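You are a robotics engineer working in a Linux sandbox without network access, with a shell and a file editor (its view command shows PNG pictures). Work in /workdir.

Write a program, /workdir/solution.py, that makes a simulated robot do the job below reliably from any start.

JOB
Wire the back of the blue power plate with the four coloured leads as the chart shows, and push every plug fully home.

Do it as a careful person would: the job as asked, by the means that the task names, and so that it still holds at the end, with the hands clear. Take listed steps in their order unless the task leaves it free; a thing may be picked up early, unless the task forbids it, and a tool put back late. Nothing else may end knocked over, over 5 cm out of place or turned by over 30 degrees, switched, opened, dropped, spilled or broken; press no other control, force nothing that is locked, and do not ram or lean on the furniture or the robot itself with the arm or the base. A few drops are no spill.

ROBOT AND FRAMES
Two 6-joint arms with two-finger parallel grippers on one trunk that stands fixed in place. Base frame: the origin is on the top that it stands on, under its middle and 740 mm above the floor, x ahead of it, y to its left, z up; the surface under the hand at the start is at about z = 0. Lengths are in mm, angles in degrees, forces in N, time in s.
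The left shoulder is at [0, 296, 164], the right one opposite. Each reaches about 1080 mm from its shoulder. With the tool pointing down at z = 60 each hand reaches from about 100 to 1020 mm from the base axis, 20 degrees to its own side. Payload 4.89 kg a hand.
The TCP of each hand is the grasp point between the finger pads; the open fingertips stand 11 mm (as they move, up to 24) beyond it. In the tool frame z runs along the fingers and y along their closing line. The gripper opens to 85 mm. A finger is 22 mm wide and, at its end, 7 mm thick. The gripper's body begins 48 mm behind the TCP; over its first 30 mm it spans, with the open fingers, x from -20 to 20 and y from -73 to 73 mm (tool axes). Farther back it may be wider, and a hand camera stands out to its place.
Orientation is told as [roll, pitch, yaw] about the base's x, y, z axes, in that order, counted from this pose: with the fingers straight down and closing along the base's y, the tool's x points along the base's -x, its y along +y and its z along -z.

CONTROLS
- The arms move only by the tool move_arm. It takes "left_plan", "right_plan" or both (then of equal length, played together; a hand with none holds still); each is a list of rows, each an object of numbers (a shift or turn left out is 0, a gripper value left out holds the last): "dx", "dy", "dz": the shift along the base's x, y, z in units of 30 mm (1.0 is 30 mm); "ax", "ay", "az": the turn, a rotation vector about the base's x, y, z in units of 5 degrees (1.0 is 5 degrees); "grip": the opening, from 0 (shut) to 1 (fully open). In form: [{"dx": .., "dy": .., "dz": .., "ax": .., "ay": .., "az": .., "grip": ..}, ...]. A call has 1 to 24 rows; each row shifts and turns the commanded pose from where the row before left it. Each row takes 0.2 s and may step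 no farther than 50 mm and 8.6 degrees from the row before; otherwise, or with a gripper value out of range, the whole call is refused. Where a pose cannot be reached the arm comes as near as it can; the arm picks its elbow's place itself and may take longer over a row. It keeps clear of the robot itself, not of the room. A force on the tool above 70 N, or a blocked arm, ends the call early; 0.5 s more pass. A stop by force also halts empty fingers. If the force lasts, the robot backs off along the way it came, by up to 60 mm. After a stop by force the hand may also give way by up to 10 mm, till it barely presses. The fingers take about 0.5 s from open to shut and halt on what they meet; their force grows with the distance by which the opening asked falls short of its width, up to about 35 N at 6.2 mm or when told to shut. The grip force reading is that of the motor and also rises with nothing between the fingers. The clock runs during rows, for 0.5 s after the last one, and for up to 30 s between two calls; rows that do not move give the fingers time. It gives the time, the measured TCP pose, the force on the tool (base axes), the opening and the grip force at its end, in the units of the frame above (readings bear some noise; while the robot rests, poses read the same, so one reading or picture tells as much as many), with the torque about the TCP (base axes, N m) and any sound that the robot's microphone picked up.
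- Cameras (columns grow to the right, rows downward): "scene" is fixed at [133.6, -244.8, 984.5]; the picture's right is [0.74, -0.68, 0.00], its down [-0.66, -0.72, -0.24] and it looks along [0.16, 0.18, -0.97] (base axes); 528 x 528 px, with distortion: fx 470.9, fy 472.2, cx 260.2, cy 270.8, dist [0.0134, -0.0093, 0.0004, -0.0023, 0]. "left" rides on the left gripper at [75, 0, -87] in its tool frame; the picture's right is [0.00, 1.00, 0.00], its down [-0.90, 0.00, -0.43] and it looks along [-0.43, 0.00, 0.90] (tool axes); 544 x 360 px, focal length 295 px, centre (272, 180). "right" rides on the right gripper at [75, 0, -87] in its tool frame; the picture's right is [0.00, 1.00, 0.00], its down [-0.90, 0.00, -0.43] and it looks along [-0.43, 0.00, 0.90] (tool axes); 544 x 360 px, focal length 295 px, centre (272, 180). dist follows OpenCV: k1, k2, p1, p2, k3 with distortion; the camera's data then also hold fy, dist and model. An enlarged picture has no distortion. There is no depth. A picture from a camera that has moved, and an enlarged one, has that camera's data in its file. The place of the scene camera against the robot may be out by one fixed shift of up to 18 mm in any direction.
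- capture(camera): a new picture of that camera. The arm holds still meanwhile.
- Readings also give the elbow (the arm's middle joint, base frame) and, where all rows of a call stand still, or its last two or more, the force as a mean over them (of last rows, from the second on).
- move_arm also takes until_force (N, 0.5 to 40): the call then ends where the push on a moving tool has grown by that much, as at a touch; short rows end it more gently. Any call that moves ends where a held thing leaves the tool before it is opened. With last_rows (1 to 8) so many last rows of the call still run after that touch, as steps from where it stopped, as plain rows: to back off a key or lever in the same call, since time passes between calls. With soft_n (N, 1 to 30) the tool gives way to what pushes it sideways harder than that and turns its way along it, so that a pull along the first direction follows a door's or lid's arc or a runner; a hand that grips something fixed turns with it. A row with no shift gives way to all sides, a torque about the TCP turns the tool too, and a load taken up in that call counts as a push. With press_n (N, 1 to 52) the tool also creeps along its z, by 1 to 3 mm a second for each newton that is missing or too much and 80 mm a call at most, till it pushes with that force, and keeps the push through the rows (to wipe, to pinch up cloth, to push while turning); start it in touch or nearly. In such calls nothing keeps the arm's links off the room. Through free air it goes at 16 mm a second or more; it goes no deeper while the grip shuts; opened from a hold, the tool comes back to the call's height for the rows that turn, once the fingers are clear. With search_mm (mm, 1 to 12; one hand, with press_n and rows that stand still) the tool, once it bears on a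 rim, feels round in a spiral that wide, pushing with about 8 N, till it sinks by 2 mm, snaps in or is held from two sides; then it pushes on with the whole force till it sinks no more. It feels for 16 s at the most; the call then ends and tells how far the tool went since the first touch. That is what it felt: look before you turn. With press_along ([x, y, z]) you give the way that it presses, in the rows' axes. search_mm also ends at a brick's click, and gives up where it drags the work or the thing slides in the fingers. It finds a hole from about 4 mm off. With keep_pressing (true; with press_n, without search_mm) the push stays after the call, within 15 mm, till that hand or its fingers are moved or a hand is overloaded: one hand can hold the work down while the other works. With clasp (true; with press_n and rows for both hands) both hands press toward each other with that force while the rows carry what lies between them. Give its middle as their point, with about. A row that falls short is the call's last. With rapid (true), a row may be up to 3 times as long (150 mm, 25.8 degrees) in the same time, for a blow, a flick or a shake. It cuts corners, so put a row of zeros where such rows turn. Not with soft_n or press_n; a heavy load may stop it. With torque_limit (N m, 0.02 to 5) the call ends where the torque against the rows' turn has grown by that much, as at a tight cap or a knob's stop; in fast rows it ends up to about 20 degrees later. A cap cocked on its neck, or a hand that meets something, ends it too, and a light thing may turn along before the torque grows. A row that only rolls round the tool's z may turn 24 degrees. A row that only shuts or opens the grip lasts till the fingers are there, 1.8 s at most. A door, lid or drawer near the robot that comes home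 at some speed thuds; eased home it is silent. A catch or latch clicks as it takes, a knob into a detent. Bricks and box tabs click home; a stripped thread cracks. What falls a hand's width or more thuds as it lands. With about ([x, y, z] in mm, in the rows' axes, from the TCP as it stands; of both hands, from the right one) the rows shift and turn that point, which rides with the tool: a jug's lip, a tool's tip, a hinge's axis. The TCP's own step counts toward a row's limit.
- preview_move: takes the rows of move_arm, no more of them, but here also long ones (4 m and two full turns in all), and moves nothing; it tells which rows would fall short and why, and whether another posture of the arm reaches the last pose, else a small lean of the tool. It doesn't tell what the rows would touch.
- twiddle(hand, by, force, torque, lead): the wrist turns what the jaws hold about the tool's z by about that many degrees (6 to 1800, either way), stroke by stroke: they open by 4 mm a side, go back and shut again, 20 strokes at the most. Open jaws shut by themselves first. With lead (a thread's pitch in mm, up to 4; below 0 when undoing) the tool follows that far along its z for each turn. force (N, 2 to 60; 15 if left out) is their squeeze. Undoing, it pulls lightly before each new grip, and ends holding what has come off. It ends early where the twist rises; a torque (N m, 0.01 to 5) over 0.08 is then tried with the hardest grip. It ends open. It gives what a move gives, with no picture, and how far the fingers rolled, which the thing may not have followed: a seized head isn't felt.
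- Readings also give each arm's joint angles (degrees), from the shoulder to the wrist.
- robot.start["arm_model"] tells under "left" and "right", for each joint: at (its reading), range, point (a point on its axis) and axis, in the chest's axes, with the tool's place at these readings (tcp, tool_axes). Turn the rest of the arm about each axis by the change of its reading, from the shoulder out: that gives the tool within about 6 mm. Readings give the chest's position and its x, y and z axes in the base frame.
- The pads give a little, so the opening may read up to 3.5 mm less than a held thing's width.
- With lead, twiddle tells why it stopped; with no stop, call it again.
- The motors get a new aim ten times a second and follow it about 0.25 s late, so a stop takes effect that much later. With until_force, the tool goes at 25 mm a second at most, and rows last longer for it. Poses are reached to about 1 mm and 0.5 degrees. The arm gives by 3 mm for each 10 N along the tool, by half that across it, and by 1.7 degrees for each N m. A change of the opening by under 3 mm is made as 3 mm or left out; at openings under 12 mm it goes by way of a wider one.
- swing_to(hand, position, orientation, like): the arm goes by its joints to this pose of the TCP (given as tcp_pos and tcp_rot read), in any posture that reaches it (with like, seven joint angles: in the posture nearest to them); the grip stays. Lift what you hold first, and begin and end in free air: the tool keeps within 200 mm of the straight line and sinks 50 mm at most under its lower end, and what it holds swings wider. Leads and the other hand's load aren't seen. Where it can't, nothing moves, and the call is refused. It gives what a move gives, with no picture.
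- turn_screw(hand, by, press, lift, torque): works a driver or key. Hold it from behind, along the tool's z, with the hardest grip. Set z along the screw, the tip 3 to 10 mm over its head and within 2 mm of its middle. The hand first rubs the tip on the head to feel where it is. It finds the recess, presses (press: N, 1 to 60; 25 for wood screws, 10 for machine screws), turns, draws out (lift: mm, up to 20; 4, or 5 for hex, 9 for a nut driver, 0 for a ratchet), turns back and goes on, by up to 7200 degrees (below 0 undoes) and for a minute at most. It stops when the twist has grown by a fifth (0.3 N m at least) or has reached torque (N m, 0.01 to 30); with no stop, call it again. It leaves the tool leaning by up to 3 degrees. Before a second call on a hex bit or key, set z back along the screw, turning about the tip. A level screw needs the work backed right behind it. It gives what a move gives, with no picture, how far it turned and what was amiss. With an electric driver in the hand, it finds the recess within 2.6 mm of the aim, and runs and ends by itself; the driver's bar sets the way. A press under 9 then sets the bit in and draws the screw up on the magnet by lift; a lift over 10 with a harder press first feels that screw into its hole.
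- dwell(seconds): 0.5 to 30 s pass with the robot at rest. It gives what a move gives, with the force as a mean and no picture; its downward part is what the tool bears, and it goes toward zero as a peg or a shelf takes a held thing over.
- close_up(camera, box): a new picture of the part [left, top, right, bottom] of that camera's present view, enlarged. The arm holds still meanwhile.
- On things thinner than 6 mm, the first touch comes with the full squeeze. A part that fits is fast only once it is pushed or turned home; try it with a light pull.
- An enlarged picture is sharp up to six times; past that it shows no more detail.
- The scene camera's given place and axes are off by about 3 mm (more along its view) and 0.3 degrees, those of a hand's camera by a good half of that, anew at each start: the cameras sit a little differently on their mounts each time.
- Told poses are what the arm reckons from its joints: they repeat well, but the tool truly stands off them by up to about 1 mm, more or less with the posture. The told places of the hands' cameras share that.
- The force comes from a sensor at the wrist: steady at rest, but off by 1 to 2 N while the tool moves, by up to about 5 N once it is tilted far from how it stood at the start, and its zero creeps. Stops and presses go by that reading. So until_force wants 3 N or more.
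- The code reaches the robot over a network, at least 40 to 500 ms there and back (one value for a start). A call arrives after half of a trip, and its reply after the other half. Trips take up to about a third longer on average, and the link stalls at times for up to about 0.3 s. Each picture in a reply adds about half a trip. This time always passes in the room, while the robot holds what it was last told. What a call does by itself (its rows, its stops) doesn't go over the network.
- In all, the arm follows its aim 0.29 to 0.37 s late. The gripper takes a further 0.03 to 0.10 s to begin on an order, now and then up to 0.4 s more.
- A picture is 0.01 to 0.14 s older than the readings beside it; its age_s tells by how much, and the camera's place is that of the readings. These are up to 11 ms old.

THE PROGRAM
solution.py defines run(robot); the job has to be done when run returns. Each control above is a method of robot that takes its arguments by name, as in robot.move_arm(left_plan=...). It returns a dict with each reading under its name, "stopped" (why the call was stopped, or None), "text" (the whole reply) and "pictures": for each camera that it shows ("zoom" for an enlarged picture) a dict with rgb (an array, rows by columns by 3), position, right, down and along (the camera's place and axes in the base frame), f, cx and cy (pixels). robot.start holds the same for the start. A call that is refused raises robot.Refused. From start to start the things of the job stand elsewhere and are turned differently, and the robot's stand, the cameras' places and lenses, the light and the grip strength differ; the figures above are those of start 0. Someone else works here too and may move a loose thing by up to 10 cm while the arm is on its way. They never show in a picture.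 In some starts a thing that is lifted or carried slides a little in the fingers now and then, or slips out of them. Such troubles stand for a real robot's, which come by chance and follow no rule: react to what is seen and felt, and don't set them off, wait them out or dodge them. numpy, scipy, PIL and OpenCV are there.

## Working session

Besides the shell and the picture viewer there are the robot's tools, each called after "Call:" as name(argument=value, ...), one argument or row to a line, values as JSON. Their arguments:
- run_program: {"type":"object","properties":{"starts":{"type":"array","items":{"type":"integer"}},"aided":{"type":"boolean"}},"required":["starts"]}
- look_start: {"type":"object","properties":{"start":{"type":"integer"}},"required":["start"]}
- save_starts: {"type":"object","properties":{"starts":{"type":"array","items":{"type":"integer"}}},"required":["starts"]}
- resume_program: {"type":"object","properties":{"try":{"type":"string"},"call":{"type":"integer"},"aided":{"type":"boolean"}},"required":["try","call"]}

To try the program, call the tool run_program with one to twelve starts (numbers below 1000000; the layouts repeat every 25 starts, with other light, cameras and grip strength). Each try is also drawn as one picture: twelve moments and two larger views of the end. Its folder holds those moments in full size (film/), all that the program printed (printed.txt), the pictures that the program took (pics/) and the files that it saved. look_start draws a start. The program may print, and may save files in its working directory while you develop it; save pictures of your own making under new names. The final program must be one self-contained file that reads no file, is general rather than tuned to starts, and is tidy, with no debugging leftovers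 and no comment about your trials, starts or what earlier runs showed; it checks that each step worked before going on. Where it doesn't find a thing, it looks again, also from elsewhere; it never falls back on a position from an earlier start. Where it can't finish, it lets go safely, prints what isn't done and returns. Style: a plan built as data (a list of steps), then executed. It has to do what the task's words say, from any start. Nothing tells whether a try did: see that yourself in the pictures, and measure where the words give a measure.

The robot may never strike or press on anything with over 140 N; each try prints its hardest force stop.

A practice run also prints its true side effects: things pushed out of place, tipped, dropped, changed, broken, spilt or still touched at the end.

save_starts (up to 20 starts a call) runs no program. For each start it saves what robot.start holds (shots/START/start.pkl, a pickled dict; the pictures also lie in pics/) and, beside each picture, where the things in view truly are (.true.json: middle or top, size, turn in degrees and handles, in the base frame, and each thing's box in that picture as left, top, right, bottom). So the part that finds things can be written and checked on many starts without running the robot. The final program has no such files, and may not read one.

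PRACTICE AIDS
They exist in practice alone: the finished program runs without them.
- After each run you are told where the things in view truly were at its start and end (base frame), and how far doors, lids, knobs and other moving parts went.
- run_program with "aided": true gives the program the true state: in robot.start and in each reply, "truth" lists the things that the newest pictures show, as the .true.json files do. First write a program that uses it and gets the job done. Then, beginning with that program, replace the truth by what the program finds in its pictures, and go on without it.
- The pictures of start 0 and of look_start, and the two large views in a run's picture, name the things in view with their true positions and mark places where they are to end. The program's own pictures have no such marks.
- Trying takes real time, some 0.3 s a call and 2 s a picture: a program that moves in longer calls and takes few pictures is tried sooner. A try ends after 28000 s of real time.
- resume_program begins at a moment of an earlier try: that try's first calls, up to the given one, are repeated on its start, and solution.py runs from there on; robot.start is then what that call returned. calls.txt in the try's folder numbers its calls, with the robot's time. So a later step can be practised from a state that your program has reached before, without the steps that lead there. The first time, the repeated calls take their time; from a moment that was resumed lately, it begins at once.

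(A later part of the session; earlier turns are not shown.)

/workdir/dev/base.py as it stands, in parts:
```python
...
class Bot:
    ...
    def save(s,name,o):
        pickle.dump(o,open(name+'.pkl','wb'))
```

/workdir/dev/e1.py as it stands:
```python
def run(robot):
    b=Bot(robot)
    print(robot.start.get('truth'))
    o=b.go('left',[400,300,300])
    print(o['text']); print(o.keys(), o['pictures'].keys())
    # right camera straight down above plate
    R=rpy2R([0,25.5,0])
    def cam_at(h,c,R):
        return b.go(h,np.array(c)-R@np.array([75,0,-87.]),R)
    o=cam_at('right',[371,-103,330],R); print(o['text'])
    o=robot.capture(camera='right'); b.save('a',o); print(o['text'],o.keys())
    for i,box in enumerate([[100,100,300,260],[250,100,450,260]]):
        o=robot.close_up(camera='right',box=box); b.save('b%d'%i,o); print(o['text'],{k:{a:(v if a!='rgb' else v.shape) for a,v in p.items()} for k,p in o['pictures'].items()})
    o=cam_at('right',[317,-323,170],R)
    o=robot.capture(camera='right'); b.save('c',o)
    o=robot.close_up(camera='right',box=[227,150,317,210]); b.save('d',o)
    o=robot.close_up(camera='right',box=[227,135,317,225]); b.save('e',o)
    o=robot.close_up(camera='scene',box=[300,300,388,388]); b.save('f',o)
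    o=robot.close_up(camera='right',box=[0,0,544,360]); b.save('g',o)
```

Call:
run_program(
  starts=[0],
)

```text
start 0: the program ran to its end; ended at 77 s after 53 calls; force stops 0; side effects: none; picture: runs/004_start0/film.png
truly, at the start (base frame, mm): red lead middle [398.0, 97.0, 21.0]; red plug middle [449.0, 59.0, 6.0], turned 16.0 degrees; red plug middle [392.0, 153.0, 6.0], turned 3.0 degrees; green lead middle [390.0, -192.0, 19.0]; green plug middle [269.0, -142.0, 6.0], turned 120.0 degrees; green plug middle [498.0, -106.0, 6.0], turned -138.0 degrees; yellow lead middle [283.0, -207.0, 5.0]; yellow plug middle [317.0, -323.0, 6.0], turned 31.0 degrees; yellow plug middle [219.0, -138.0, 6.0], turned 122.0 degrees; black lead middle [469.0, -302.0, 3.0]; black plug middle [484.0, -166.0, 6.0], turned 1.0 degrees; black plug middle [429.0, -432.0, 7.0], turned 162.0 degrees; wiring chart middle [651.0, -77.0, 133.0], turned -85.0 degrees; clamped power plate middle [371.0, -103.0, 25.0], turned -87.0 degrees; light bulb middle [444.0, 284.0, 41.0], turned -84.0 degrees
truly, at the end (base frame, mm): red lead middle [398.0, 97.0, 21.0]; red plug middle [449.0, 59.0, 6.0], turned 16.0 degrees; green lead middle [390.0, -192.0, 19.0]; green plug middle [269.0, -142.0, 6.0], turned 120.0 degrees; green plug middle [498.0, -106.0, 6.0], turned -138.0 degrees; yellow lead middle [283.0, -207.0, 5.0]; yellow plug middle [317.0, -323.0, 6.0], turned 31.0 degrees; yellow plug middle [219.0, -138.0, 6.0], turned 122.0 degrees; black lead middle [469.0, -302.0, 3.0]; black plug middle [484.0, -166.0, 6.0], turned 1.0 degrees; black plug middle [429.0, -432.0, 7.0], turned 162.0 degrees; clamped power plate middle [371.0, -103.0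, 25.0], turned -87.0 degrees; wiring chart middle [651.0, -77.0, 133.0], turned -85.0 degrees; shade ring middle [348.0, 239.0, 8.0], turned -84.0 degrees; selector knob middle [254.0, 230.0, 11.0], turned -59.0 degrees; light bulb middle [444.0, 284.0, 41.0], turned -84.0 degrees
9, -0.1] [1.0, -0.7, -0.4] 85.0 0.0 None
still 11.2 [306.5, -103.0, 204.0] [0.1, -7.8, -0.1] [1.0, -0.7, -0.8] 85.0 0.1 None
cam 15.7 [371.3, -230.5, 204.1] [0.0, -20.2, 90.3] [-0.1, -0.5, -0.8] 85.0 0.1 None
still 17.2 [371.2, -230.5, 204.0] [0.1, -20.1, 90.2] [-0.5, -0.2, -0.5] 85.0 0.1 None
cam 21.5 [401.7, -290.4, 109.0] [-0.2, 25.8, -0.1] [-0.3, 0.3, 0.5] 85.0 0.1 None
still 23.0 [401.6, -290.3, 109.0] [-0.1, 25.8, 0.0] [-0.2, 0.6, 0.4] 85.0 0.1 None
 27.4 [299.7, -419.4, 149.9] [0.0, -0.2, -0.1] [1.0, 0.1, -0.7] 14.3 0.0 None
 30.4 [299.6, -420.6, 39.6] [0.0, -0.2, 0.0] [0.0, 0.0, 0.0] 14.3 0.1 None
small step 31.5 [299.6, -420.6, 39.6] [0.0, -0.2, 0.0] [-0.4, 0.1, 0.1] 14.3 0.2 None
small step 32.6 [300.3, -419.7, 39.6] [-0.1, -0.2, -0.1] [-0.1, -0.3, 0.2] 14.3 0.1 None
small step 33.8 [300.3, -419.7, 39.6] [0.0, -0.2, -0.1] [-0.2, -0.2, 0.3] 14.3 0.0 None
 35.3 [300.3, -419.7, 39.6] [0.0, -0.2, -0.1] [0.0, -0.3, -0.3] 14.3 0.1 None
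touch 40.2 [301.0, -420.3, 38.7] [0.0, -0.2, -0.1] [0.2, -0.2, -0.1] 14.3 0.1 None
clock: 40.2
left_tcp_pos: [399.9, 299.7, 299.9]
left_tcp_rot: [0.0, -0.1, 0.1]
left_ft_force: [0.1, -0.9, -0.9]
left_ft_torque: [0.14, 0.01, -0.01]
left_opening: 85.0
left_grasp_force: 0.1
left_joint angles: [-2.3, -21.8, 0.0, 114.3, 92.6, 90.0, -2.2]
left_elbow: [-97.1, 407.0, 558.9]
right_tcp_pos: [301.0, -420.3, 38.7]
right_tcp_rot: [0.0, -0.2, -0.1]
right_ft_force: [0.2, -0.2, -0.1]
right_ft_torque: [0.02, 0.02, -0.01]
right_opening: 14.3
right_grasp_force: 0.1
right_joint angles: [-33.9, -26.7, 0.0, 158.9, 132.4, 89.9, -33.9]
right_elbow: [-94.1, -308.0, 544.0]
right joints allow a turn about the tool's z of: [0.0, -140.0]
chest position: [0.0, 0.0, 164.0]
chest axes: [[1.0, 0.0, 0.0], [0.0, 1.0, 0.0], [0.0, 0.0, 1.0]]
 41.7 [301.0, -420.3, 38.7] [0.0, -0.2, -0.1] [0.0, -0.3, -0.2] 14.3 0.0 None
up5 42.8 [301.1, -420.3, 43.8] [-0.1, -0.2, -0.1] [0.4, -0.5, 0.1] 14.3 0.1 None
cam 53.6 [329.9, -10.9, 250.5] [-0.2, -64.2, -89.8] [-3.0, 2.1, -0.1] 85.0 0.1 None
still 55.1 [330.0, -10.9, 250.4] [-0.3, -64.5, -89.7] [-3.0, 2.1, -0.1] 85.0 0.1 None
g 57.7 [330.1, -149.7, 200.4] [-0.2, 0.1, 89.9] [0.2, -1.0, -0.5] 85.0 0.0 None
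g 60.4 [330.1, -149.7, 200.4] [-0.2, 0.1, 89.9] [0.3, -0.9, -0.3] 39.9 0.1 None
g 62.9 [330.1, -149.7, 200.4] [-0.2, 0.1, 89.9] [0.1, -0.9, -0.6] 24.1 0.1 None
g 65.4 [330.1, -149.7, 200.4] [-0.2, 0.1, 89.9] [0.0, -0.9, -0.3] 14.0 0.0 None
g 67.9 [330.1, -149.7, 200.4] [-0.2, 0.1, 89.9] [0.2, -1.1, -0.6] 0.0 26.8 None
```

```bash
cd /workdir; head -5 runs/004_start0/printed.txt; cat > dev/tools.py <<'EOF'
import pickle,numpy as np,cv2
from PIL import Image
def pic(path):
    o=pickle.load(open(path,'rb'))
    return list(o['pictures'].values())[0],o
def sheet(ims,path,cols=3,labels=None):
    h=max(i.shape[0] for i in ims); w=max(i.shape[1] for i in ims)
    rows=(len(ims)+cols-1)//cols
    S=np.zeros((rows*h,cols*w,3),np.uint8)
    for k,i in enumerate(ims):
        i=np.ascontiguousarray(i).copy()
        if labels: cv2.putText(i,str(labels[k]),(4,16),0,0.55,(255,0,255),2)
        S[k//cols*h:k//cols*h+i.shape[0],k%cols*w:k%cols*w+i.shape[1]]=i
    Image.fromarray(S).save(path)
EOF
cd dev; python3 -c "
from tools import *
n=['g85','g24','g0','gw','hw','h','h2','own','p2_0']
sheet([pic(f'../runs/004_start0/{k}.pkl')[0]['rgb'] for k in n],'../v/t.png',3,n)
"
```

```text
cam 5.1 [400.8, -102.7, 189.5] [-0.3, 25.3, 0.1] [0.1, -0.3, -0.2] 85.0 0.1 None
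still 6.6 [401.2, -103.1, 189.6] [0.0, 25.2, 0.1] [-0.1, 0.0, 0.3] 85.0 0.0 None
cam 9.7 [306.3, -103.0, 204.1] [0.1, -7.9, -0.1] [1.0, -0.7, -0.4] 85.0 0.0 None
still 11.2 [306.5, -103.0, 204.0] [0.1, -7.8, -0.1] [1.0, -0.7, -0.8] 85.0 0.1 None
cam 15.7 [371.3, -230.5, 204.1] [0.0, -20.2, 90.3] [-0.1, -0.5, -0.8] 85.0 0.1 None
```

View /workdir/v/t.png

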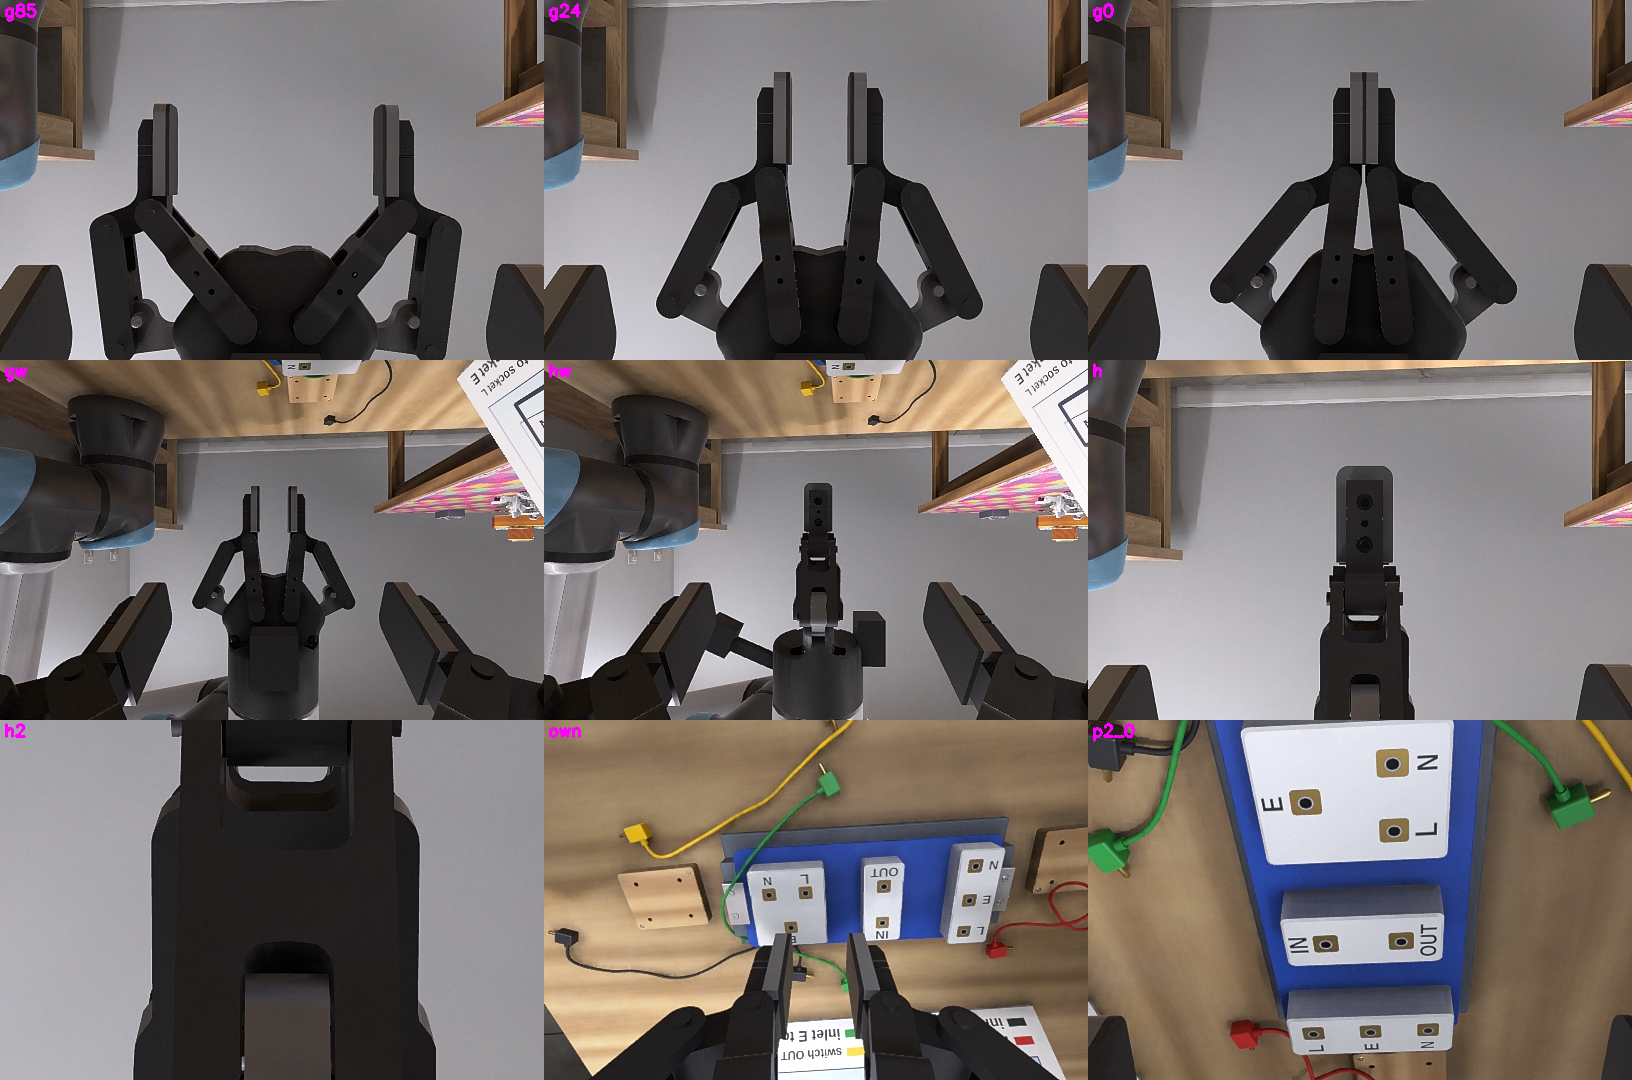

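```bash
cd /workdir/dev; cat >> tools.py <<'EOF'
def ray(p,u,v):
    d=p['right']*(u-p['cx'])/p['f']+p['down']*(v-p['cy'])/p.get('fy',p['f'])+p['along']
    return np.array(p['position'],float),d
def onz(p,u,v,z):
    o,d=ray(p,u,v); return o+d*(z-o[2])/d[2]
def proj(p,X):
    d=np.asarray(X,float)-p['position']; z=d@p['along']
    return np.stack([p['cx']+p['f']*(d@p['right'])/z,p['cy']+p.get('fy',p['f'])*(d@p['down'])/z],-1)
def tri(rays):
    A=np.zeros((3,3)); b=np.zeros(3)
    for o,d in rays:
        d=d/np.linalg.norm(d); M=np.eye(3)-np.outer(d,d); A+=M; b+=M@o
    X=np.linalg.solve(A,b)
    return X,[np.linalg.norm(np.cross(X-o,d/np.linalg.norm(d))) for o,d in rays]
EOF
python3 -c "
from tools import *
np.set_printoptions(precision=2,suppress=True)
p,_=pic('../runs/003_start0/d.pkl')
im=p['rgb']; hsv=cv2.cvtColor(im,cv2.COLOR_RGB2HSV)
m=((hsv[...,2]>170)&(hsv[...,0]>18)&(hsv[...,1]>100)).astype(np.uint8)
mo=cv2.morphologyEx(m,cv2.MORPH_OPEN,cv2.getStructuringElement(cv2.MORPH_ELLIPSE,(91,91)))
c=max(cv2.findContours(mo,0,1)[0],key=len); r=cv2.minAreaRect(c); print(r)
print(onz(p,*r[0],11), np.array(r[1])*(p['position'][2]-11)/p['f'],p['position'])
print(onz(p,139,235,6),onz(p,243,210,6),onz(p,373,266,6))
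# sockets
import itertools
obs=[]
for n in ['p0_0','p0_1','p1_0','p1_1','p2_0','p3_0','p3']:
    p,_=pic('../runs/004_start0/%s.pkl'%n); im=p['rgb']; hsv=cv2.cvtColor(im,cv2.COLOR_RGB2HSV)
    white=((hsv[...,1]<45)&(hsv[...,2]>140)).astype(np.uint8)
    m=((hsv[...,1]>60)&(hsv[...,0]>12)&(hsv[...,0]<35)).astype(np.uint8)
    cs,h=cv2.findContours(m,cv2.RETR_EXTERNAL,1)
    cs,h=cv2.findContours(m,cv2.RETR_CCOMP,1)
    for c,hh in zip(cs,h[0]):
        if hh[3]>=0: continue
        r=cv2.minAreaRect(c); X=onz(p,*r[0],50); s=np.array(r[1])*((X-p['position'])@p['along'])/p['f']
        if 8<min(s) and max(s)<15 and abs(X[0]-371)<50 and abs(X[1]+103)<120:
            M=cv2.moments(c); u,v=M['m10']/M['m00'],M['m01']/M['m00']
            obs.append((onz(p,u,v,50),ray(p,u,v),n,s))
used=set()
for i,o in enumerate(obs):
    if i in used: continue
    g=[j for j,q in enumerate(obs) if np.linalg.norm(q[0]-o[0])<8]; used|=set(g)
    if len(g)>1:
        X,e=tri([obs[j][1] for j in g]); print(X,np.array(e),o[3])
"; python3 -c "
from tools import *
n=['p0','p1','p2','p3','p1_0','p1_1']
sheet([pic(f'../runs/004_start0/{k}.pkl')[0]['rgb'] for k in n],'../v/t.png',3,n)
"
```

```text
((345.0845947265625, 197.60682678222656), (167.3002471923828, 202.02761840820312), 75.57923126220703)
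[ 318.3  -316.52   11.  ] [15.12 18.25] [ 317.2 -324.   171. ]
[ 321.75 -335.5     6.  ] [ 319.46 -325.8     6.  ] [ 324.72 -313.71    6.  ]
[ 394.65 -173.08   52.66] [1.51 0.67 2.97 0.91] [11.96 11.99]
[391.25 -88.96  51.36] [0.03 0.03 0.05 0.02] [11.98 11.96]
[ 361.61 -191.15   52.59] [1.61 0.68 3.14 0.96] [11.93 12.01]
[ 359.73 -159.16   52.54] [1.59 0.64 3.1  0.96] [12.06 12.08]
[355.17 -91.04  51.08] [0.04 0.11 0.03 0.05] [12.11 12.11]
[400.78 -11.79  51.13] [0.16 0.16] [11.73 12.11]
[368.71 -13.64  50.92] [0.17 0.17] [11.73 12.1 ]
[336.53 -15.48  50.68] [0.18 0.18] [12.  12.1]
```

```bash
cd /workdir; cat > dev/base.py <<'EOF'
import numpy as np, cv2, pickle, json
from scipy.spatial.transform import Rotation as Rot
np.set_printoptions(precision=2,suppress=True)
R0=np.diag([-1.,1.,-1.])
def rpy2R(r): return Rot.from_euler('xyz',r,degrees=True).as_matrix()@R0
def R2rpy(R): return Rot.from_matrix(R@R0.T).as_euler('xyz',degrees=True)
def unit(v): v=np.array(v,float); return v/np.linalg.norm(v)
def frame(z,xdir):
    z=unit(z); x=np.array(xdir,float); x=unit(x-z*(x@z))
    return np.c_[x,np.cross(z,x),z]
CAM=np.array([75,0,-87.])
CAMR=np.array([[0,1,0],[-0.903,0,-0.43],[-0.43,0,0.903]]).T
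class Bot:
    def __init__(s,robot):
        s.r=robot; s.st=dict(robot.start); s.n=0; s.log=[]
    def upd(s,o):
        s.st.update(o); return o
    def pose(s,h): return np.array(s.st[h+'_tcp_pos'],float), rpy2R(s.st[h+'_tcp_rot'])
    def go(s,h,p,R=None,grip=None,step=45,ang=8,rest=0,**kw):
        p0,Rc=s.pose(h)
        if R is None: R=Rc
        d=np.array(p,float)-p0; w=np.degrees(Rot.from_matrix(R@Rc.T).as_rotvec())
        n=int(max(1,np.ceil(np.linalg.norm(d)/step),np.ceil(np.linalg.norm(w)/ang)))
        row=dict(zip(['dx','dy','dz','ax','ay','az'],[float(x) for x in [*(d/n/30),*(w/n/5)]]))
        if grip is not None: row['grip']=grip/85
        rows=[row]*n+[{'dx':0}]*rest
        while rows:
            o=s.upd(s.r.move_arm(**{h+'_plan':rows[:24]},**kw)); rows=rows[24:]
            if o['stopped']: print('stopped',o['stopped']); break
        p1,R1=s.pose(h)
        print('%.1f go %s err'%(o['clock'],h),p1-p,np.degrees(Rot.from_matrix(R1@R.T).as_rotvec()),'F',o[h+'_ft_force'],'open',o[h+'_opening'],o[h+'_grasp_force'])
        return o
    def grip(s,h,w,n=1):
        o=s.upd(s.r.move_arm(**{h+'_plan':[{'grip':w/85}]*n})); s.rep(h,'grip'); return o
    def rep(s,h,t=''): print(t,s.st['clock'],s.st[h+'_tcp_pos'],s.st[h+'_tcp_rot'],s.st[h+'_ft_force'],s.st[h+'_opening'],s.st[h+'_grasp_force'],s.st['stopped'],[l for l in s.st['text'].split('\n') if not l.startswith(('left','right','chest','clock'))])
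    def save(s,name,o):
        o=dict(o); o['st']={k:v for k,v in s.st.items() if k!='pictures'}
        pickle.dump(o,open(name+'.pkl','wb'))
    def zoom(s,h,X,z,name):
        p,R=s.pose(h); c=(np.array(X)-p-R@CAM)@(R@CAMR); u,v=272+295.1*c[0]/c[2],180+295.1*c[1]/c[2]
        w,hh=272/z,180/z; u=np.clip(u,w,544-w); v=np.clip(v,hh,360-hh)
        o=s.r.close_up(camera=h,box=[float(u-w),float(v-hh),float(u+w),float(v+hh)]); s.save(name,o); return o
    def aim(s,h,X,along,dist,down,**kw):
        z=unit(along); d=np.array(down,float); d=unit(d-z*(d@z)); C=np.c_[np.cross(d,z),d,z]
        R=Rot.from_matrix(C@CAMR.T).as_matrix()
        return s.go(h,np.array(X)-z*dist-R@CAM,R,**kw)
EOF
cat > dev/e3.py <<'EOF'
def run(robot):
    b=Bot(robot); h='right'; up=np.array([0,0,1.])
    C=np.array([318.1,-316.7,6]); a=unit([0.235,-0.972,0])
    b.go('left',[400,300,300])
    R=frame(-up,-a); tip=C+a*14+up*-3.5
    b.go(h,tip+up*80,R,grip=24,rest=2)
    b.go(h,tip+up*24,R,step=15,rest=2)
    b.zoom(h,C,3,'a0')
    b.grip(h,0)
    b.zoom(h,C,3,'a1')
    b.go(h,tip+up*80,R,step=20)
    C2=np.array([240,-230,6.]); a2=unit([0,-1,0]); R=frame(-up,-a2); tip=C2+a2*14-up*3.5
    b.go(h,tip+up*80,R)
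    b.go(h,tip+up*24.5,R,step=15,rest=2)
    b.zoom(h,C2,3,'a2')
    b.grip(h,24)
    b.go(h,tip+up*80,R,step=20)
    th=np.radians(45); t=np.sin(th)*a2-np.cos(th)*up; R=frame(t,up)
    tip=C2-3.7*a2+2.8*up
    b.go(h,tip-t*64,R,rest=2)
    b.zoom(h,C2,4,'a3')
    b.go(h,tip-t*24,R,step=10,rest=2)
    b.zoom(h,C2,4,'a4')
    b.grip(h,0)
    b.zoom(h,C2,4,'a5')
    b.go(h,tip-t*24+up*120,R,step=20)
    b.zoom(h,C2+up*120,4,'a6')
    S=np.array([355.2,-91.0,51.]); a3=-up; c3=unit([0,-1,0])
    t=np.sin(th)*a3-np.cos(th)*c3; R=frame(t,c3)
    C3=S+up*(19+8); tip=C3-3.7*a3+2.8*c3
    b.go(h,tip-t*24+up*60,R)
    b.go(h,tip-t*24,R,step=15,rest=2)
    b.zoom(h,C3,4,'a7')
    b.save('a8',robot.capture(camera='scene'))
    b.save('a9',robot.capture(camera='right'))
EOF
cat dev/base.py dev/e3.py > solution.py
```

```text
(no output)
```

Call:
run_program(
  starts=[0],
  aided=true,
)

```text
start 0: the program ran to its end; ended at 39 s after 26 calls; force stops 0; side effects: none; picture: runs/005_start0/film.png
truly, at the start (base frame, mm): red lead middle [398.0, 97.0, 21.0]; red plug middle [449.0, 59.0, 6.0], turned 16.0 degrees; red plug middle [392.0, 153.0, 6.0], turned 3.0 degrees; green lead middle [390.0, -192.0, 19.0]; green plug middle [269.0, -142.0, 6.0], turned 120.0 degrees; green plug middle [498.0, -106.0, 6.0], turned -138.0 degrees; yellow lead middle [283.0, -207.0, 5.0]; yellow plug middle [317.0, -323.0, 6.0], turned 31.0 degrees; yellow plug middle [219.0, -138.0, 6.0], turned 122.0 degrees; black lead middle [469.0, -302.0, 3.0]; black plug middle [484.0, -166.0, 6.0], turned 1.0 degrees; black plug middle [429.0, -432.0, 7.0], turned 162.0 degrees; wiring chart middle [651.0, -77.0, 133.0], turned -85.0 degrees; clamped power plate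 middle [371.0, -103.0, 25.0], turned -87.0 degrees; light bulb middle [444.0, 284.0, 41.0], turned -84.0 degrees
truly, at the end (base frame, mm): red lead middle [398.0, 97.0, 21.0]; red plug middle [449.0, 59.0, 6.0], turned 16.0 degrees; red plug middle [392.0, 153.0, 6.0], turned 3.0 degrees; green lead middle [390.0, -191.0, 19.0]; green plug middle [272.0, -137.0, 7.0], turned 119.0 degrees; green plug middle [498.0, -106.0, 6.0], turned -137.0 degrees; yellow lead middle [271.0, -179.0, 7.0]; yellow plug middle [237.0, -244.0, 6.0], turned -93.0 degrees; yellow plug middle [215.0, -137.0, 6.0], turned 131.0 degrees; black lead middle [469.0, -302.0, 3.0]; black plug middle [484.0, -166.0, 6.0], turned 1.0 degrees; black plug middle [429.0, -432.0, 7.0], turned 162.0 degrees; clamped power plate middle [371.0, -103.0, 25.0], turned -87.0 degrees; light bulb middle [444.0, 284.0, 41.0], turned -84.0 degrees; lamp holder middle [350.0, 320.0, 24.0], turned -84.0 degrees; wiring chart middle [651.0, -77.0, 133.0], turned -85.0 degrees
2.4 go left err [-0.3 -0.4 -0.2] [-0.1 -0.1 -0. ] F [0.3, -0.5, -0.4] open 85.0 0.1
5.7 go right err [-0.29  0.01 -0.2 ] [-0.02  0.1   0.01] F [0.1, -0.2, -0.1] open 24.5 0.1
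7.8 go right err [-0.19  0.81  0.2 ] [-0.02  0.1   0.01] F [0.0, -0.5, 0.2] open 24.5 0.0
grip 9.5 [321.2, -329.5, 26.7] [-0.1, 0.0, -76.4] [0.3, -0.3, 0.1] 14.0 34.9 None []
11.4 go right err [ 0.11 -0.39  0.2 ] [-0.1  -0.02  0.01] F [-0.2, -0.8, -0.7] open 14.0 35.1
12.9 go right err [ 0.1  0.1 -0.2] [ 0.  -0.2  0. ] F [0.6, -0.6, -0.5] open 14.0 35.0
15.1 go right err [0.6 0.1 0.3] [ 0.  -0.2  0.1] F [0.0, 0.0, 0.2] open 14.0 34.3
grip 16.8 [240.5, -243.8, 27.3] [0.2, 0.0, -89.9] [0.0, 0.0, 0.2] 24.1 0.0 None []
18.3 go right err [-0.8 -0.4 -0.1] [0.1 0.3 0.1] F [0.7, -0.4, -0.7] open 24.1 0.0
25.1 go right err [-0.2   1.45  0.95] [-0.1   0.21 -0.21] F [0.9, -0.2, 1.0] open 24.1 0.1
27.8 go right err [0.1  0.03 0.73] [ 0.1  -0.21 -0.29] F [2.8, 1.9, 3.7] open 24.1 0.5
grip 29.5 [239.8, -209.9, 26.0] [-0.5, 44.9, 89.5] [1.6, 0.4, 0.3] 0.0 26.9 None []
32.0 go right err [-0.2   0.43 -0.47] [-0.1   0.07  0.03] F [1.9, 0.4, -0.3] open 0.0 26.8
35.7 go right err [-0.2  -0.03  0.63] [ 0.2  -0.14  0.16] F [-0.3, -0.4, -0.9] open 0.0 26.6
38.0 go right err [-0.7  -0.23 -0.57] [-0.3   0.28 -0.22] F [-0.2, 0.6, -0.3] open 0.0 27.4
```

```bash
cd /workdir/dev; python3 -c "
from tools import *
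n=['a0','a1','a2','a3','a4','a5']
sheet([pic(f'../runs/005_start0/{k}.pkl')[0]['rgb'] for k in n],'../v/t.png',3,n)
"
```

```text
(no output)
```

View /workdir/v/t.png

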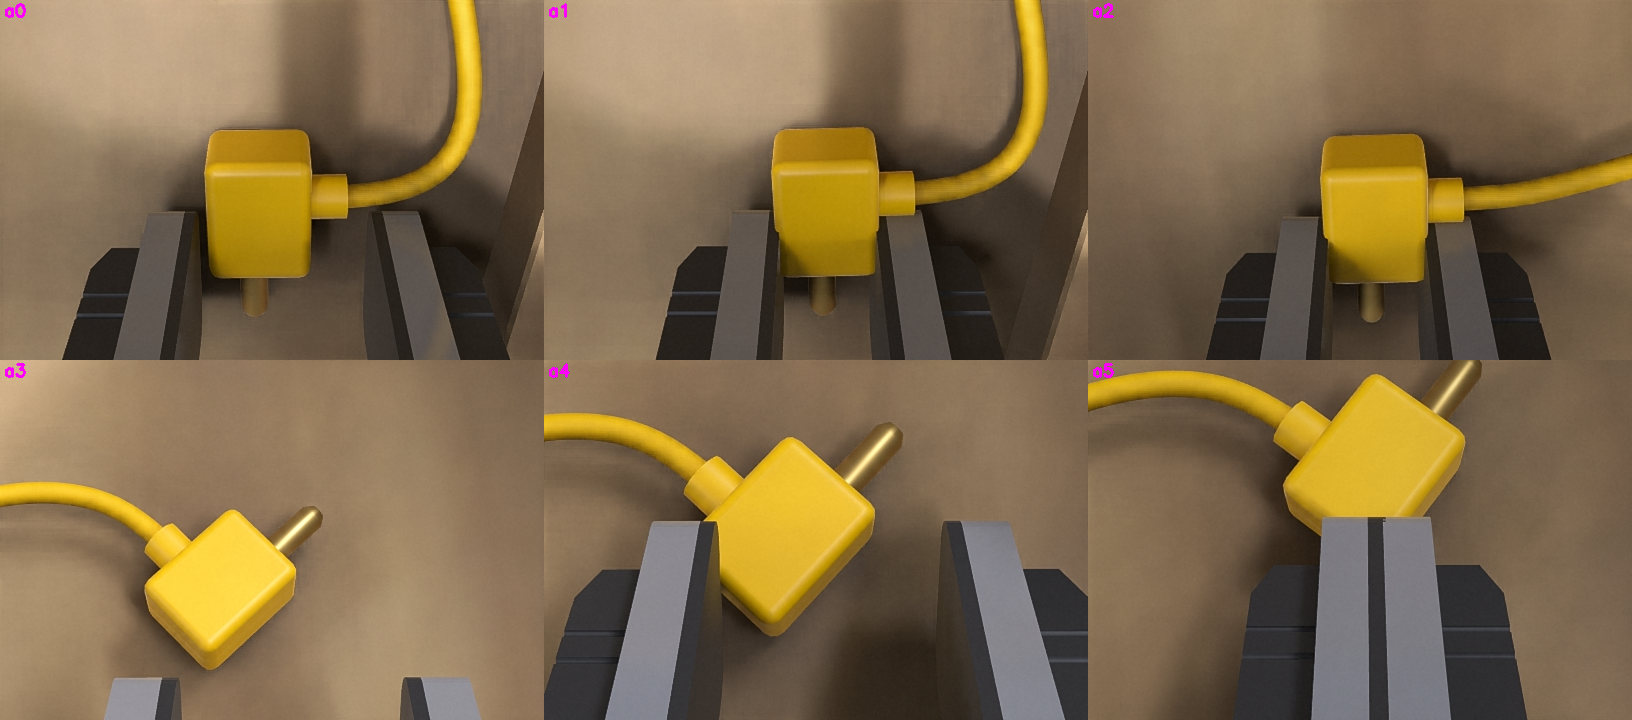

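```bash
cd /workdir/dev; cat > m1_geom.py <<'EOF'
import cv2
import numpy as np
from scipy import ndimage
from scipy.optimize import least_squares
from scipy.spatial.transform import Rotation

# ---------------------------------------------------------------- geometry
# A pose is a 4x4 matrix; lengths are in mm, angles in degrees.

UP = np.array([0.0, 0.0, 1.0])
TOOL_DOWN = np.diag([-1.0, 1.0, -1.0])
HANDS = ("left", "right")


def unit(v):
    v = np.asarray(v, float)
    return v / np.maximum(np.linalg.norm(v, axis=-1, keepdims=True), 1e-12)


def heading(angle):
    return np.array([np.cos(np.radians(angle)), np.sin(np.radians(angle)), 0.0])


def turn(rotvec):
    return Rotation.from_rotvec(np.radians(np.asarray(rotvec, float))).as_matrix()


def turn_between(start, end):
    """The rotation vector (base axes) that takes one pose's axes to the other's."""
    return np.degrees(Rotation.from_matrix(end[:3, :3] @ start[:3, :3].T).as_rotvec())


def pose(position=(0, 0, 0), axes=np.eye(3)):
    matrix = np.eye(4)
    matrix[:3, :3], matrix[:3, 3] = axes, position
    return matrix


def axes_from(z, towards_x):
    z = unit(z)
    x = unit(towards_x - z * (z @ towards_x))
    return np.column_stack([x, np.cross(z, x), z])


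def inverse(matrix):
    return pose(-matrix[:3, :3].T @ matrix[:3, 3], matrix[:3, :3].T)


def apply(matrix, points):
    return np.asarray(points, float) @ matrix[:3, :3].T + matrix[:3, 3]


def shifted(matrix, shift):
    return pose(matrix[:3, 3] + shift, matrix[:3, :3])


def distance(a, b):
    return float(np.linalg.norm(np.subtract(a, b)))


def blend(start, end, part):
    return pose(start[:3, 3] + part * (end[:3, 3] - start[:3, 3]),
                turn(part * turn_between(start, end)) @ start[:3, :3])


def wrap(angle):
    return (angle + 180.0) % 360.0 - 180.0

EOF
cat > m2_arm.py <<'EOF'

# ---------------------------------------------------------------- arm kinematics

class Arm:
    """One arm in its elbow-up posture, measured from the robot's own arm model."""

    def __init__(self, model, chest):
        point, axis = np.array(model["point"]) + chest, np.array(model["axis"])
        self.base = point[0]
        self.side = float(np.sign(axis[0][2]))
        across = axis[1] * self.side
        self.upper = np.linalg.norm(np.cross(point[3] - point[1], across))
        self.fore = np.linalg.norm(np.cross(point[4] - point[3], across))
        self.offset = float((point[5] - point[0]) @ across)
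        self.wrist = abs(float((point[6] - point[5]) @ axis[5]))
        self.tool = abs(float((np.array(model["tcp"]) + chest - point[5]) @ axis[6]))
        self.limits = np.delete(np.array(model["range"]), 2, axis=0)

    def joints(self, tcp):
        """The six joint angles for a tool pose, or None where it is out of reach."""
        x, z = tcp[:3, 0], tcp[:3, 2]
        centre = tcp[:3, 3] - self.tool * z - self.base
        radius = np.hypot(centre[0], centre[1])
        if radius < self.offset + 25:
            return None
        swing = np.arctan2(centre[1], centre[0]) - self.side * np.arcsin(self.offset / radius)
        out = np.array([np.cos(swing), np.sin(swing), 0.0])
        left = np.array([-out[1], out[0], 0.0])
        lean = float(z @ left)
        if abs(lean) > 0.97:
            return None
        link = (out * -z[2] + UP * (z @ out)) / np.sqrt(1 - lean ** 2)
        reach, rise = (centre - self.wrist * link) @ out, (centre - self.wrist * link)[2]
        bend = (reach ** 2 + rise ** 2 - self.upper ** 2 - self.fore ** 2) / (2 * self.upper * self.fore)
        if abs(bend) > 1:
            return None
        elbow = np.arccos(bend)
        shoulder = np.arctan2(reach, rise) - np.arctan2(self.fore * np.sin(elbow), self.upper + self.fore * bend)
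        pitch = shoulder + elbow + np.arctan2(link[2], link @ out)
        roll = np.arctan2(x @ np.cross(z, link), -x @ link)
        return np.degrees([self.side * swing, shoulder, elbow, pitch,
                           np.pi / 2 - self.side * np.arcsin(lean), -self.side * roll])

    def links(self, joints):
        """The tool pose and the corners of the arm's chain for these joint angles."""
        swing, shoulder, elbow, pitch, lean, roll = np.radians(joints)
        out = np.array([np.cos(self.side * swing), np.sin(self.side * swing), 0.0])
        left = np.array([-out[1], out[0], 0.0])
        inward = self.side * left
        upper = self.upper * (np.sin(shoulder) * out + np.cos(shoulder) * UP)
        fore = self.fore * (np.sin(shoulder + elbow) * out + np.cos(shoulder + elbow) * UP)
        slope = pitch - shoulder - elbow
        link = np.cos(slope) * out + np.sin(slope) * UP
        z = np.sin(lean) * (np.sin(slope) * out - np.cos(slope) * UP) + np.cos(lean) * inward
        x = -np.cos(roll) * link - self.side * np.sin(roll) * np.cross(z, link)
        wrist = self.base + upper + fore
        centre = wrist + self.offset * inward + self.wrist * link
        corners = np.array([self.base, self.base + self.offset * inward, self.base + upper + self.offset * inward,
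                            self.base + upper, wrist, wrist + self.offset * inward, centre])
        return pose(centre + self.tool * z, np.column_stack([x, np.cross(z, x), z])), corners

EOF
cat > t_kin.py <<'EOF'
exec(open('m1_geom.py').read()); exec(open('m2_arm.py').read())
import pickle,glob
np.set_printoptions(precision=2,suppress=True)
s=pickle.load(open('../shots/0/start.pkl','rb'))
arms={h:Arm(s['arm_model'][h],np.array(s['chest position'])) for h in HANDS}
for a in arms.values(): print({k:v for k,v in a.__dict__.items() if k!='limits'})
sts=[pickle.load(open(f,'rb')).get('st') for f in glob.glob('../runs/00[45]*/*.pkl')]+[pickle.load(open(f'../shots/{i}/start.pkl','rb')) for i in (1,10,17)]
seen=set()
for st in sts:
  if not st: continue
  for h in HANDS:
    k=tuple(np.round(st[h+'_joint angles'],-1))
    if k in seen: continue
    seen.add(k)
    T=pose(st[h+'_tcp_pos'],Rotation.from_euler('xyz',st[h+'_tcp_rot'],degrees=True).as_matrix()@TOOL_DOWN)
    q=arms[h].joints(T); q0=np.delete(st[h+'_joint angles'],2)
    T2,c=arms[h].links(q)
    print(h,q0,q-q0,np.abs(T2-T).max().round(4))
EOF
python3 t_kin.py
```

```text
{'base': array([ 60., 420., 164.]), 'side': -1.0, 'upper': np.float64(424.9542469713982), 'fore': np.float64(392.01641764286694), 'offset': 134.03496000000004, 'wrist': 99.96133000000003, 'tool': 242.03386999999995}
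{'base': array([  60., -420.,  164.]), 'side': 1.0, 'upper': np.float64(425.00367790831234), 'fore': np.float64(392.0301259629653), 'offset': 134.01367999999997, 'wrist': 100.02219000000001, 'tool': 241.99415999999997}
left [ 15.2  -6.1 141.7 164.3  29.4 -57.7] [ 0.02 -0.03  0.03  0.08  0.02  0.08] 0.0
right [ 24.6 -15.3 124.9 109.8  90.1 -65.3] [ 0.01  0.07 -0.    0.01  0.07  0.01] 0.0
right [ 24.4 -15.3 124.9 109.7  89.9  24.4] [ 0.02  0.08 -0.02 -0.    0.01  0.02] 0.0
left [ -2.3 -21.8 114.3  92.6  90.   -2.2] [-0.    0.05 -0.06 -0.01 -0.    0.1 ] 0.0
right [  0.9  -4.2 148.7 145.4  45.3 -88.4] [ 0.02  0.07 -0.04 -0.03  0.    0.01] 0.0
right [ 12.2 -20.1 158.7 138.7  90.  102.1] [ 0.03 -0.03  0.04  0.1   0.04  0.03] 0.0
right [ 48.9  12.2 126.2 101.1 117.5 -31.5] [ 0.03 -0.05  0.03 -0.01 -0.02 -0.01] 0.0
right [ 46.2  12.9 132.3 109.5 119.2 -33.9] [-0.01  0.04 -0.05 -0.07  0.01  0.07] 0.0
right [ -9.8 -13.6 155.4 141.7  90.1  66.6] [-0.05 -0.01  0.04  0.04 -0.06 -0.05] 0.0
right [ 46.4  -1.2 124.2  87.1 119.2 -34. ] [-0.07  0.06  0.03 -0.    0.06 -0.04] 0.0
left [ 2.1  4.7 93.2 97.9 90.   2.1] [-0.04  0.08 -0.11 -0.03  0.   -0.04] 0.0
right [  4.2  -4.  107.4 103.4  90.    4.2] [ 0.01 -0.04  0.01 -0.03  0.    0.01] 0.0
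left [39.8  6.3 85.2 91.5 90.  39.9] [ 0.04 -0.06  0.02 -0.04  0.    0.04] 0.0
right [-72.4   6.1  85.   91.3  89.8 -72.1] [ 0.03  0.01  0.05  0.05 -0.05  0.03] 0.0
left [35.9 15.9 80.  95.9 90.  35.8] [ 0.04 -0.02  0.01 -0.01  0.    0.04] 0.0
right [-72.9   7.9  88.4  96.4  90.  -73. ] [ 0.    0.01 -0.   -0.    0.03  0.  ] 0.0
```

```bash
cd /workdir/dev; cat > e4.py <<'EOF'
import pickle
np.set_printoptions(precision=2,suppress=True)
CAM=pose([75,0,-87],Rotation.from_matrix(np.array([[0,1,0],[-0.903,0,-0.43],[-0.43,0,0.903]]).T).as_matrix())
class Bot:
    def __init__(s,robot):
        s.r=robot; s.st=dict(robot.start); s.n=0
        s.arms={h:Arm(s.st['arm_model'][h],np.array(s.st['chest position'])) for h in HANDS}
        s.aim={h:s.tcp(h) for h in HANDS}; s.truth={}
    def tcp(s,h): return pose(s.st[h+'_tcp_pos'],Rotation.from_euler('xyz',s.st[h+'_tcp_rot'],degrees=True).as_matrix()@TOOL_DOWN)
    def upd(s,o):
        s.st.update(o)
        for t in o.get('truth') or []: s.truth[(t['name'],tuple(np.round(np.array(t['centre'])/12)))]=t
        return o
    def follow(s,h,path,grip=None,rapid=False,rest=0,**kw):
        k=2.5 if rapid else 1
        rows=[]; last=s.aim[h]; dense=[]; prev=last
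        for T in path:
            n=int(max(1,np.ceil(distance(T[:3,3],prev[:3,3])/(46*k)),np.ceil(np.linalg.norm(turn_between(prev,T))/(8.2*k))))
            dense+=[blend(prev,T,(i+1)/n) for i in range(n)]; prev=T
        for T in dense:
            d=T[:3,3]-last[:3,3]; w=turn_between(last,T); last=T
            rows.append(dict(zip(['dx','dy','dz','ax','ay','az'],[float(x) for x in [*(d/30),*(w/5)]])))
        if grip is not None: rows[0]['grip']=grip/85
        rows+=[{'dx':0}]*rest
        if rapid: kw['rapid']=True
        while rows:
            o=s.upd(s.r.move_arm(**{h+'_plan':rows[:24]},**kw)); rows=rows[24:]
            if o['stopped']: print('stopped',o['stopped']); break
        T=s.tcp(h); e=T[:3,3]-last[:3,3]; w=turn_between(last,T)
        print('%.1f %s n=%d err'%(o['clock'],h,len(dense)),e,w,'F',o[h+'_ft_force'],'open',o[h+'_opening'],[l for l in o['text'].split('\n') if not l.startswith(('left','right','chest','clock'))])
        s.aim[h]=last if np.linalg.norm(e)<3 and np.linalg.norm(w)<2 and not o['stopped'] else T
        return o
    def joint_path(s,h,A,B,rapid):
        a=s.arms[h]; q0,q1=a.joints(A),a.joints(B); k=2.5 if rapid else 1
        Ts=[a.links(q0+(q1-q0)*t)[0] for t in np.linspace(0,1,41)]
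        c=np.r_[0,np.cumsum([max(distance(x[:3,3],y[:3,3])/(44*k),np.linalg.norm(turn_between(x,y))/(7.8*k)) for x,y in zip(Ts,Ts[1:])])]
        n=int(max(1,np.ceil(c[-1])))
        return [a.links(q0+(q1-q0)*t)[0] for t in np.interp(np.arange(1,n+1)/n*c[-1],c+np.arange(41)*1e-9,np.linspace(0,1,41))]
    def travel(s,h,T,z=0,rapid=True,**kw):
        A=shifted(s.aim[h],UP*max(0,z-s.aim[h][2,3])); B=shifted(T,UP*max(0,z-T[2,3]))
        path=([A] if z>s.aim[h][2,3]+1 else [])+s.joint_path(h,A,B,rapid)+([T] if z>T[2,3]+1 else [])
        return s.follow(h,path,rapid=rapid,**kw)
    def save(s,name,o):
        s.upd(o); o=dict(o); o['st']={k:v for k,v in s.st.items() if k not in('pictures','truth')}
        pickle.dump(o,open(name+'.pkl','wb'))
    def zoom(s,h,X,z,name):
        c=apply(inverse(s.tcp(h)@CAM),X); u,v=272+295.1*c[0]/c[2],180+295.1*c[1]/c[2]
        w,hh=272/z,180/z; u=np.clip(u,w,544-w); v=np.clip(v,hh,360-hh)
        o=s.r.close_up(camera=h,box=[float(u-w),float(v-hh),float(u+w),float(v+hh)]); o['target']=np.array(X); s.save(name,o); return o
    def ok(s,h,T):
        q=s.arms[h].joints(T)
        return q is not None and 25<q[2]<140 and abs(q[5])<165
    def park(s,h):
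        sg=1 if h=='left' else -1
        s.travel(h,pose([340,sg*760,400],turn([0,0,sg*20])@TOOL_DOWN),z=300)
def campose(c,along,down):
    z=unit(along); d=unit(np.array(down,float)-z*(z@down))
    return pose(c,np.c_[np.cross(d,z),d,z])@inverse(CAM)
EOF
cat > e4run.py <<'EOF'
def run(robot):
    b=Bot(robot); b.upd(robot.start)
    p=robot.start['pictures']['scene']; im=p['rgb'].astype(float)
    m=(im[...,2]>1.7*im[...,0])&(im[...,2]>1.5*im[...,1])&(im[...,2]>50)
    v,u=np.nonzero(cv2.erode(m.astype(np.uint8),np.ones((2,2))))
    d=np.outer((u-p['cx'])/p['f'],p['right'])+np.outer((v-p['cy'])/p['f'],p['down'])+p['along']
    X=p['position']+d*((30-p['position'][2])/d[:,2:]); X=X[(abs(X[:,0]-350)<150)&(X[:,1]<300)]
    C=np.median(X,0); print('plate',C)
    b.park('right'); cur=None; k=0
    todo=[(C[0]+dv,C[1]+du) for du,dv in [(220,150),(220,-20),(0,-20),(0,150),(-220,150),(-220,-20)]]
    def use(h):
        nonlocal cur
        if cur!=h:
            if cur is not None or h=='right': b.park('left' if h=='right' else 'right')
            cur=h
    for x,y in todo:
        T=campose([x,y,440],-UP,heading(0))
        hs=[h for h in ([cur] if cur else [])+list(HANDS) if b.ok(h,T) and b.arms[h].joints(T)[2]>45]
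        if not hs: print('no view',x,y); continue
        use(hs[0]); b.travel(cur,T,z=300,rest=1)
        b.save('s%d'%k,robot.capture(camera=cur)); k+=1
    plugs=[t for t in b.truth.values() if 'plug' in t['name']]
    print(len(plugs)); pickle.dump(list(b.truth.values()),open('truth.pkl','wb'))
    k=0
    for t in sorted(plugs,key=lambda t:t['centre'][1]):
        X=np.array(t['centre'])
        for j,(al,dist) in enumerate([(-UP,240),(unit([0.15,0.5,-1]),250)]):
            best=None
            for h in [cur]+list(HANDS):
                for yaw in (0,40,-40,80,-80):
                    T=campose(X-al*dist,al,heading(yaw))
                    if X[0]>460 and abs(yaw)<50: T=campose(X-al*(dist+100),al,heading(yaw))
                    if b.ok(h,T): best=(h,T); break
                if best: break
            if not best: print('no view',X); continue
            use(best[0]); b.travel(cur,best[1],z=200 if distance(best[1][:2,3],b.aim[cur][:2,3])>200 else 0,rest=1)
            b.zoom(cur,X,5,'p%d_%s_%d'%(k,t['name'].split()[0],j))
        k+=1
EOF
cat m1_geom.py m2_arm.py e4.py e4run.py > ../solution.py
```

```text
(no output)
```

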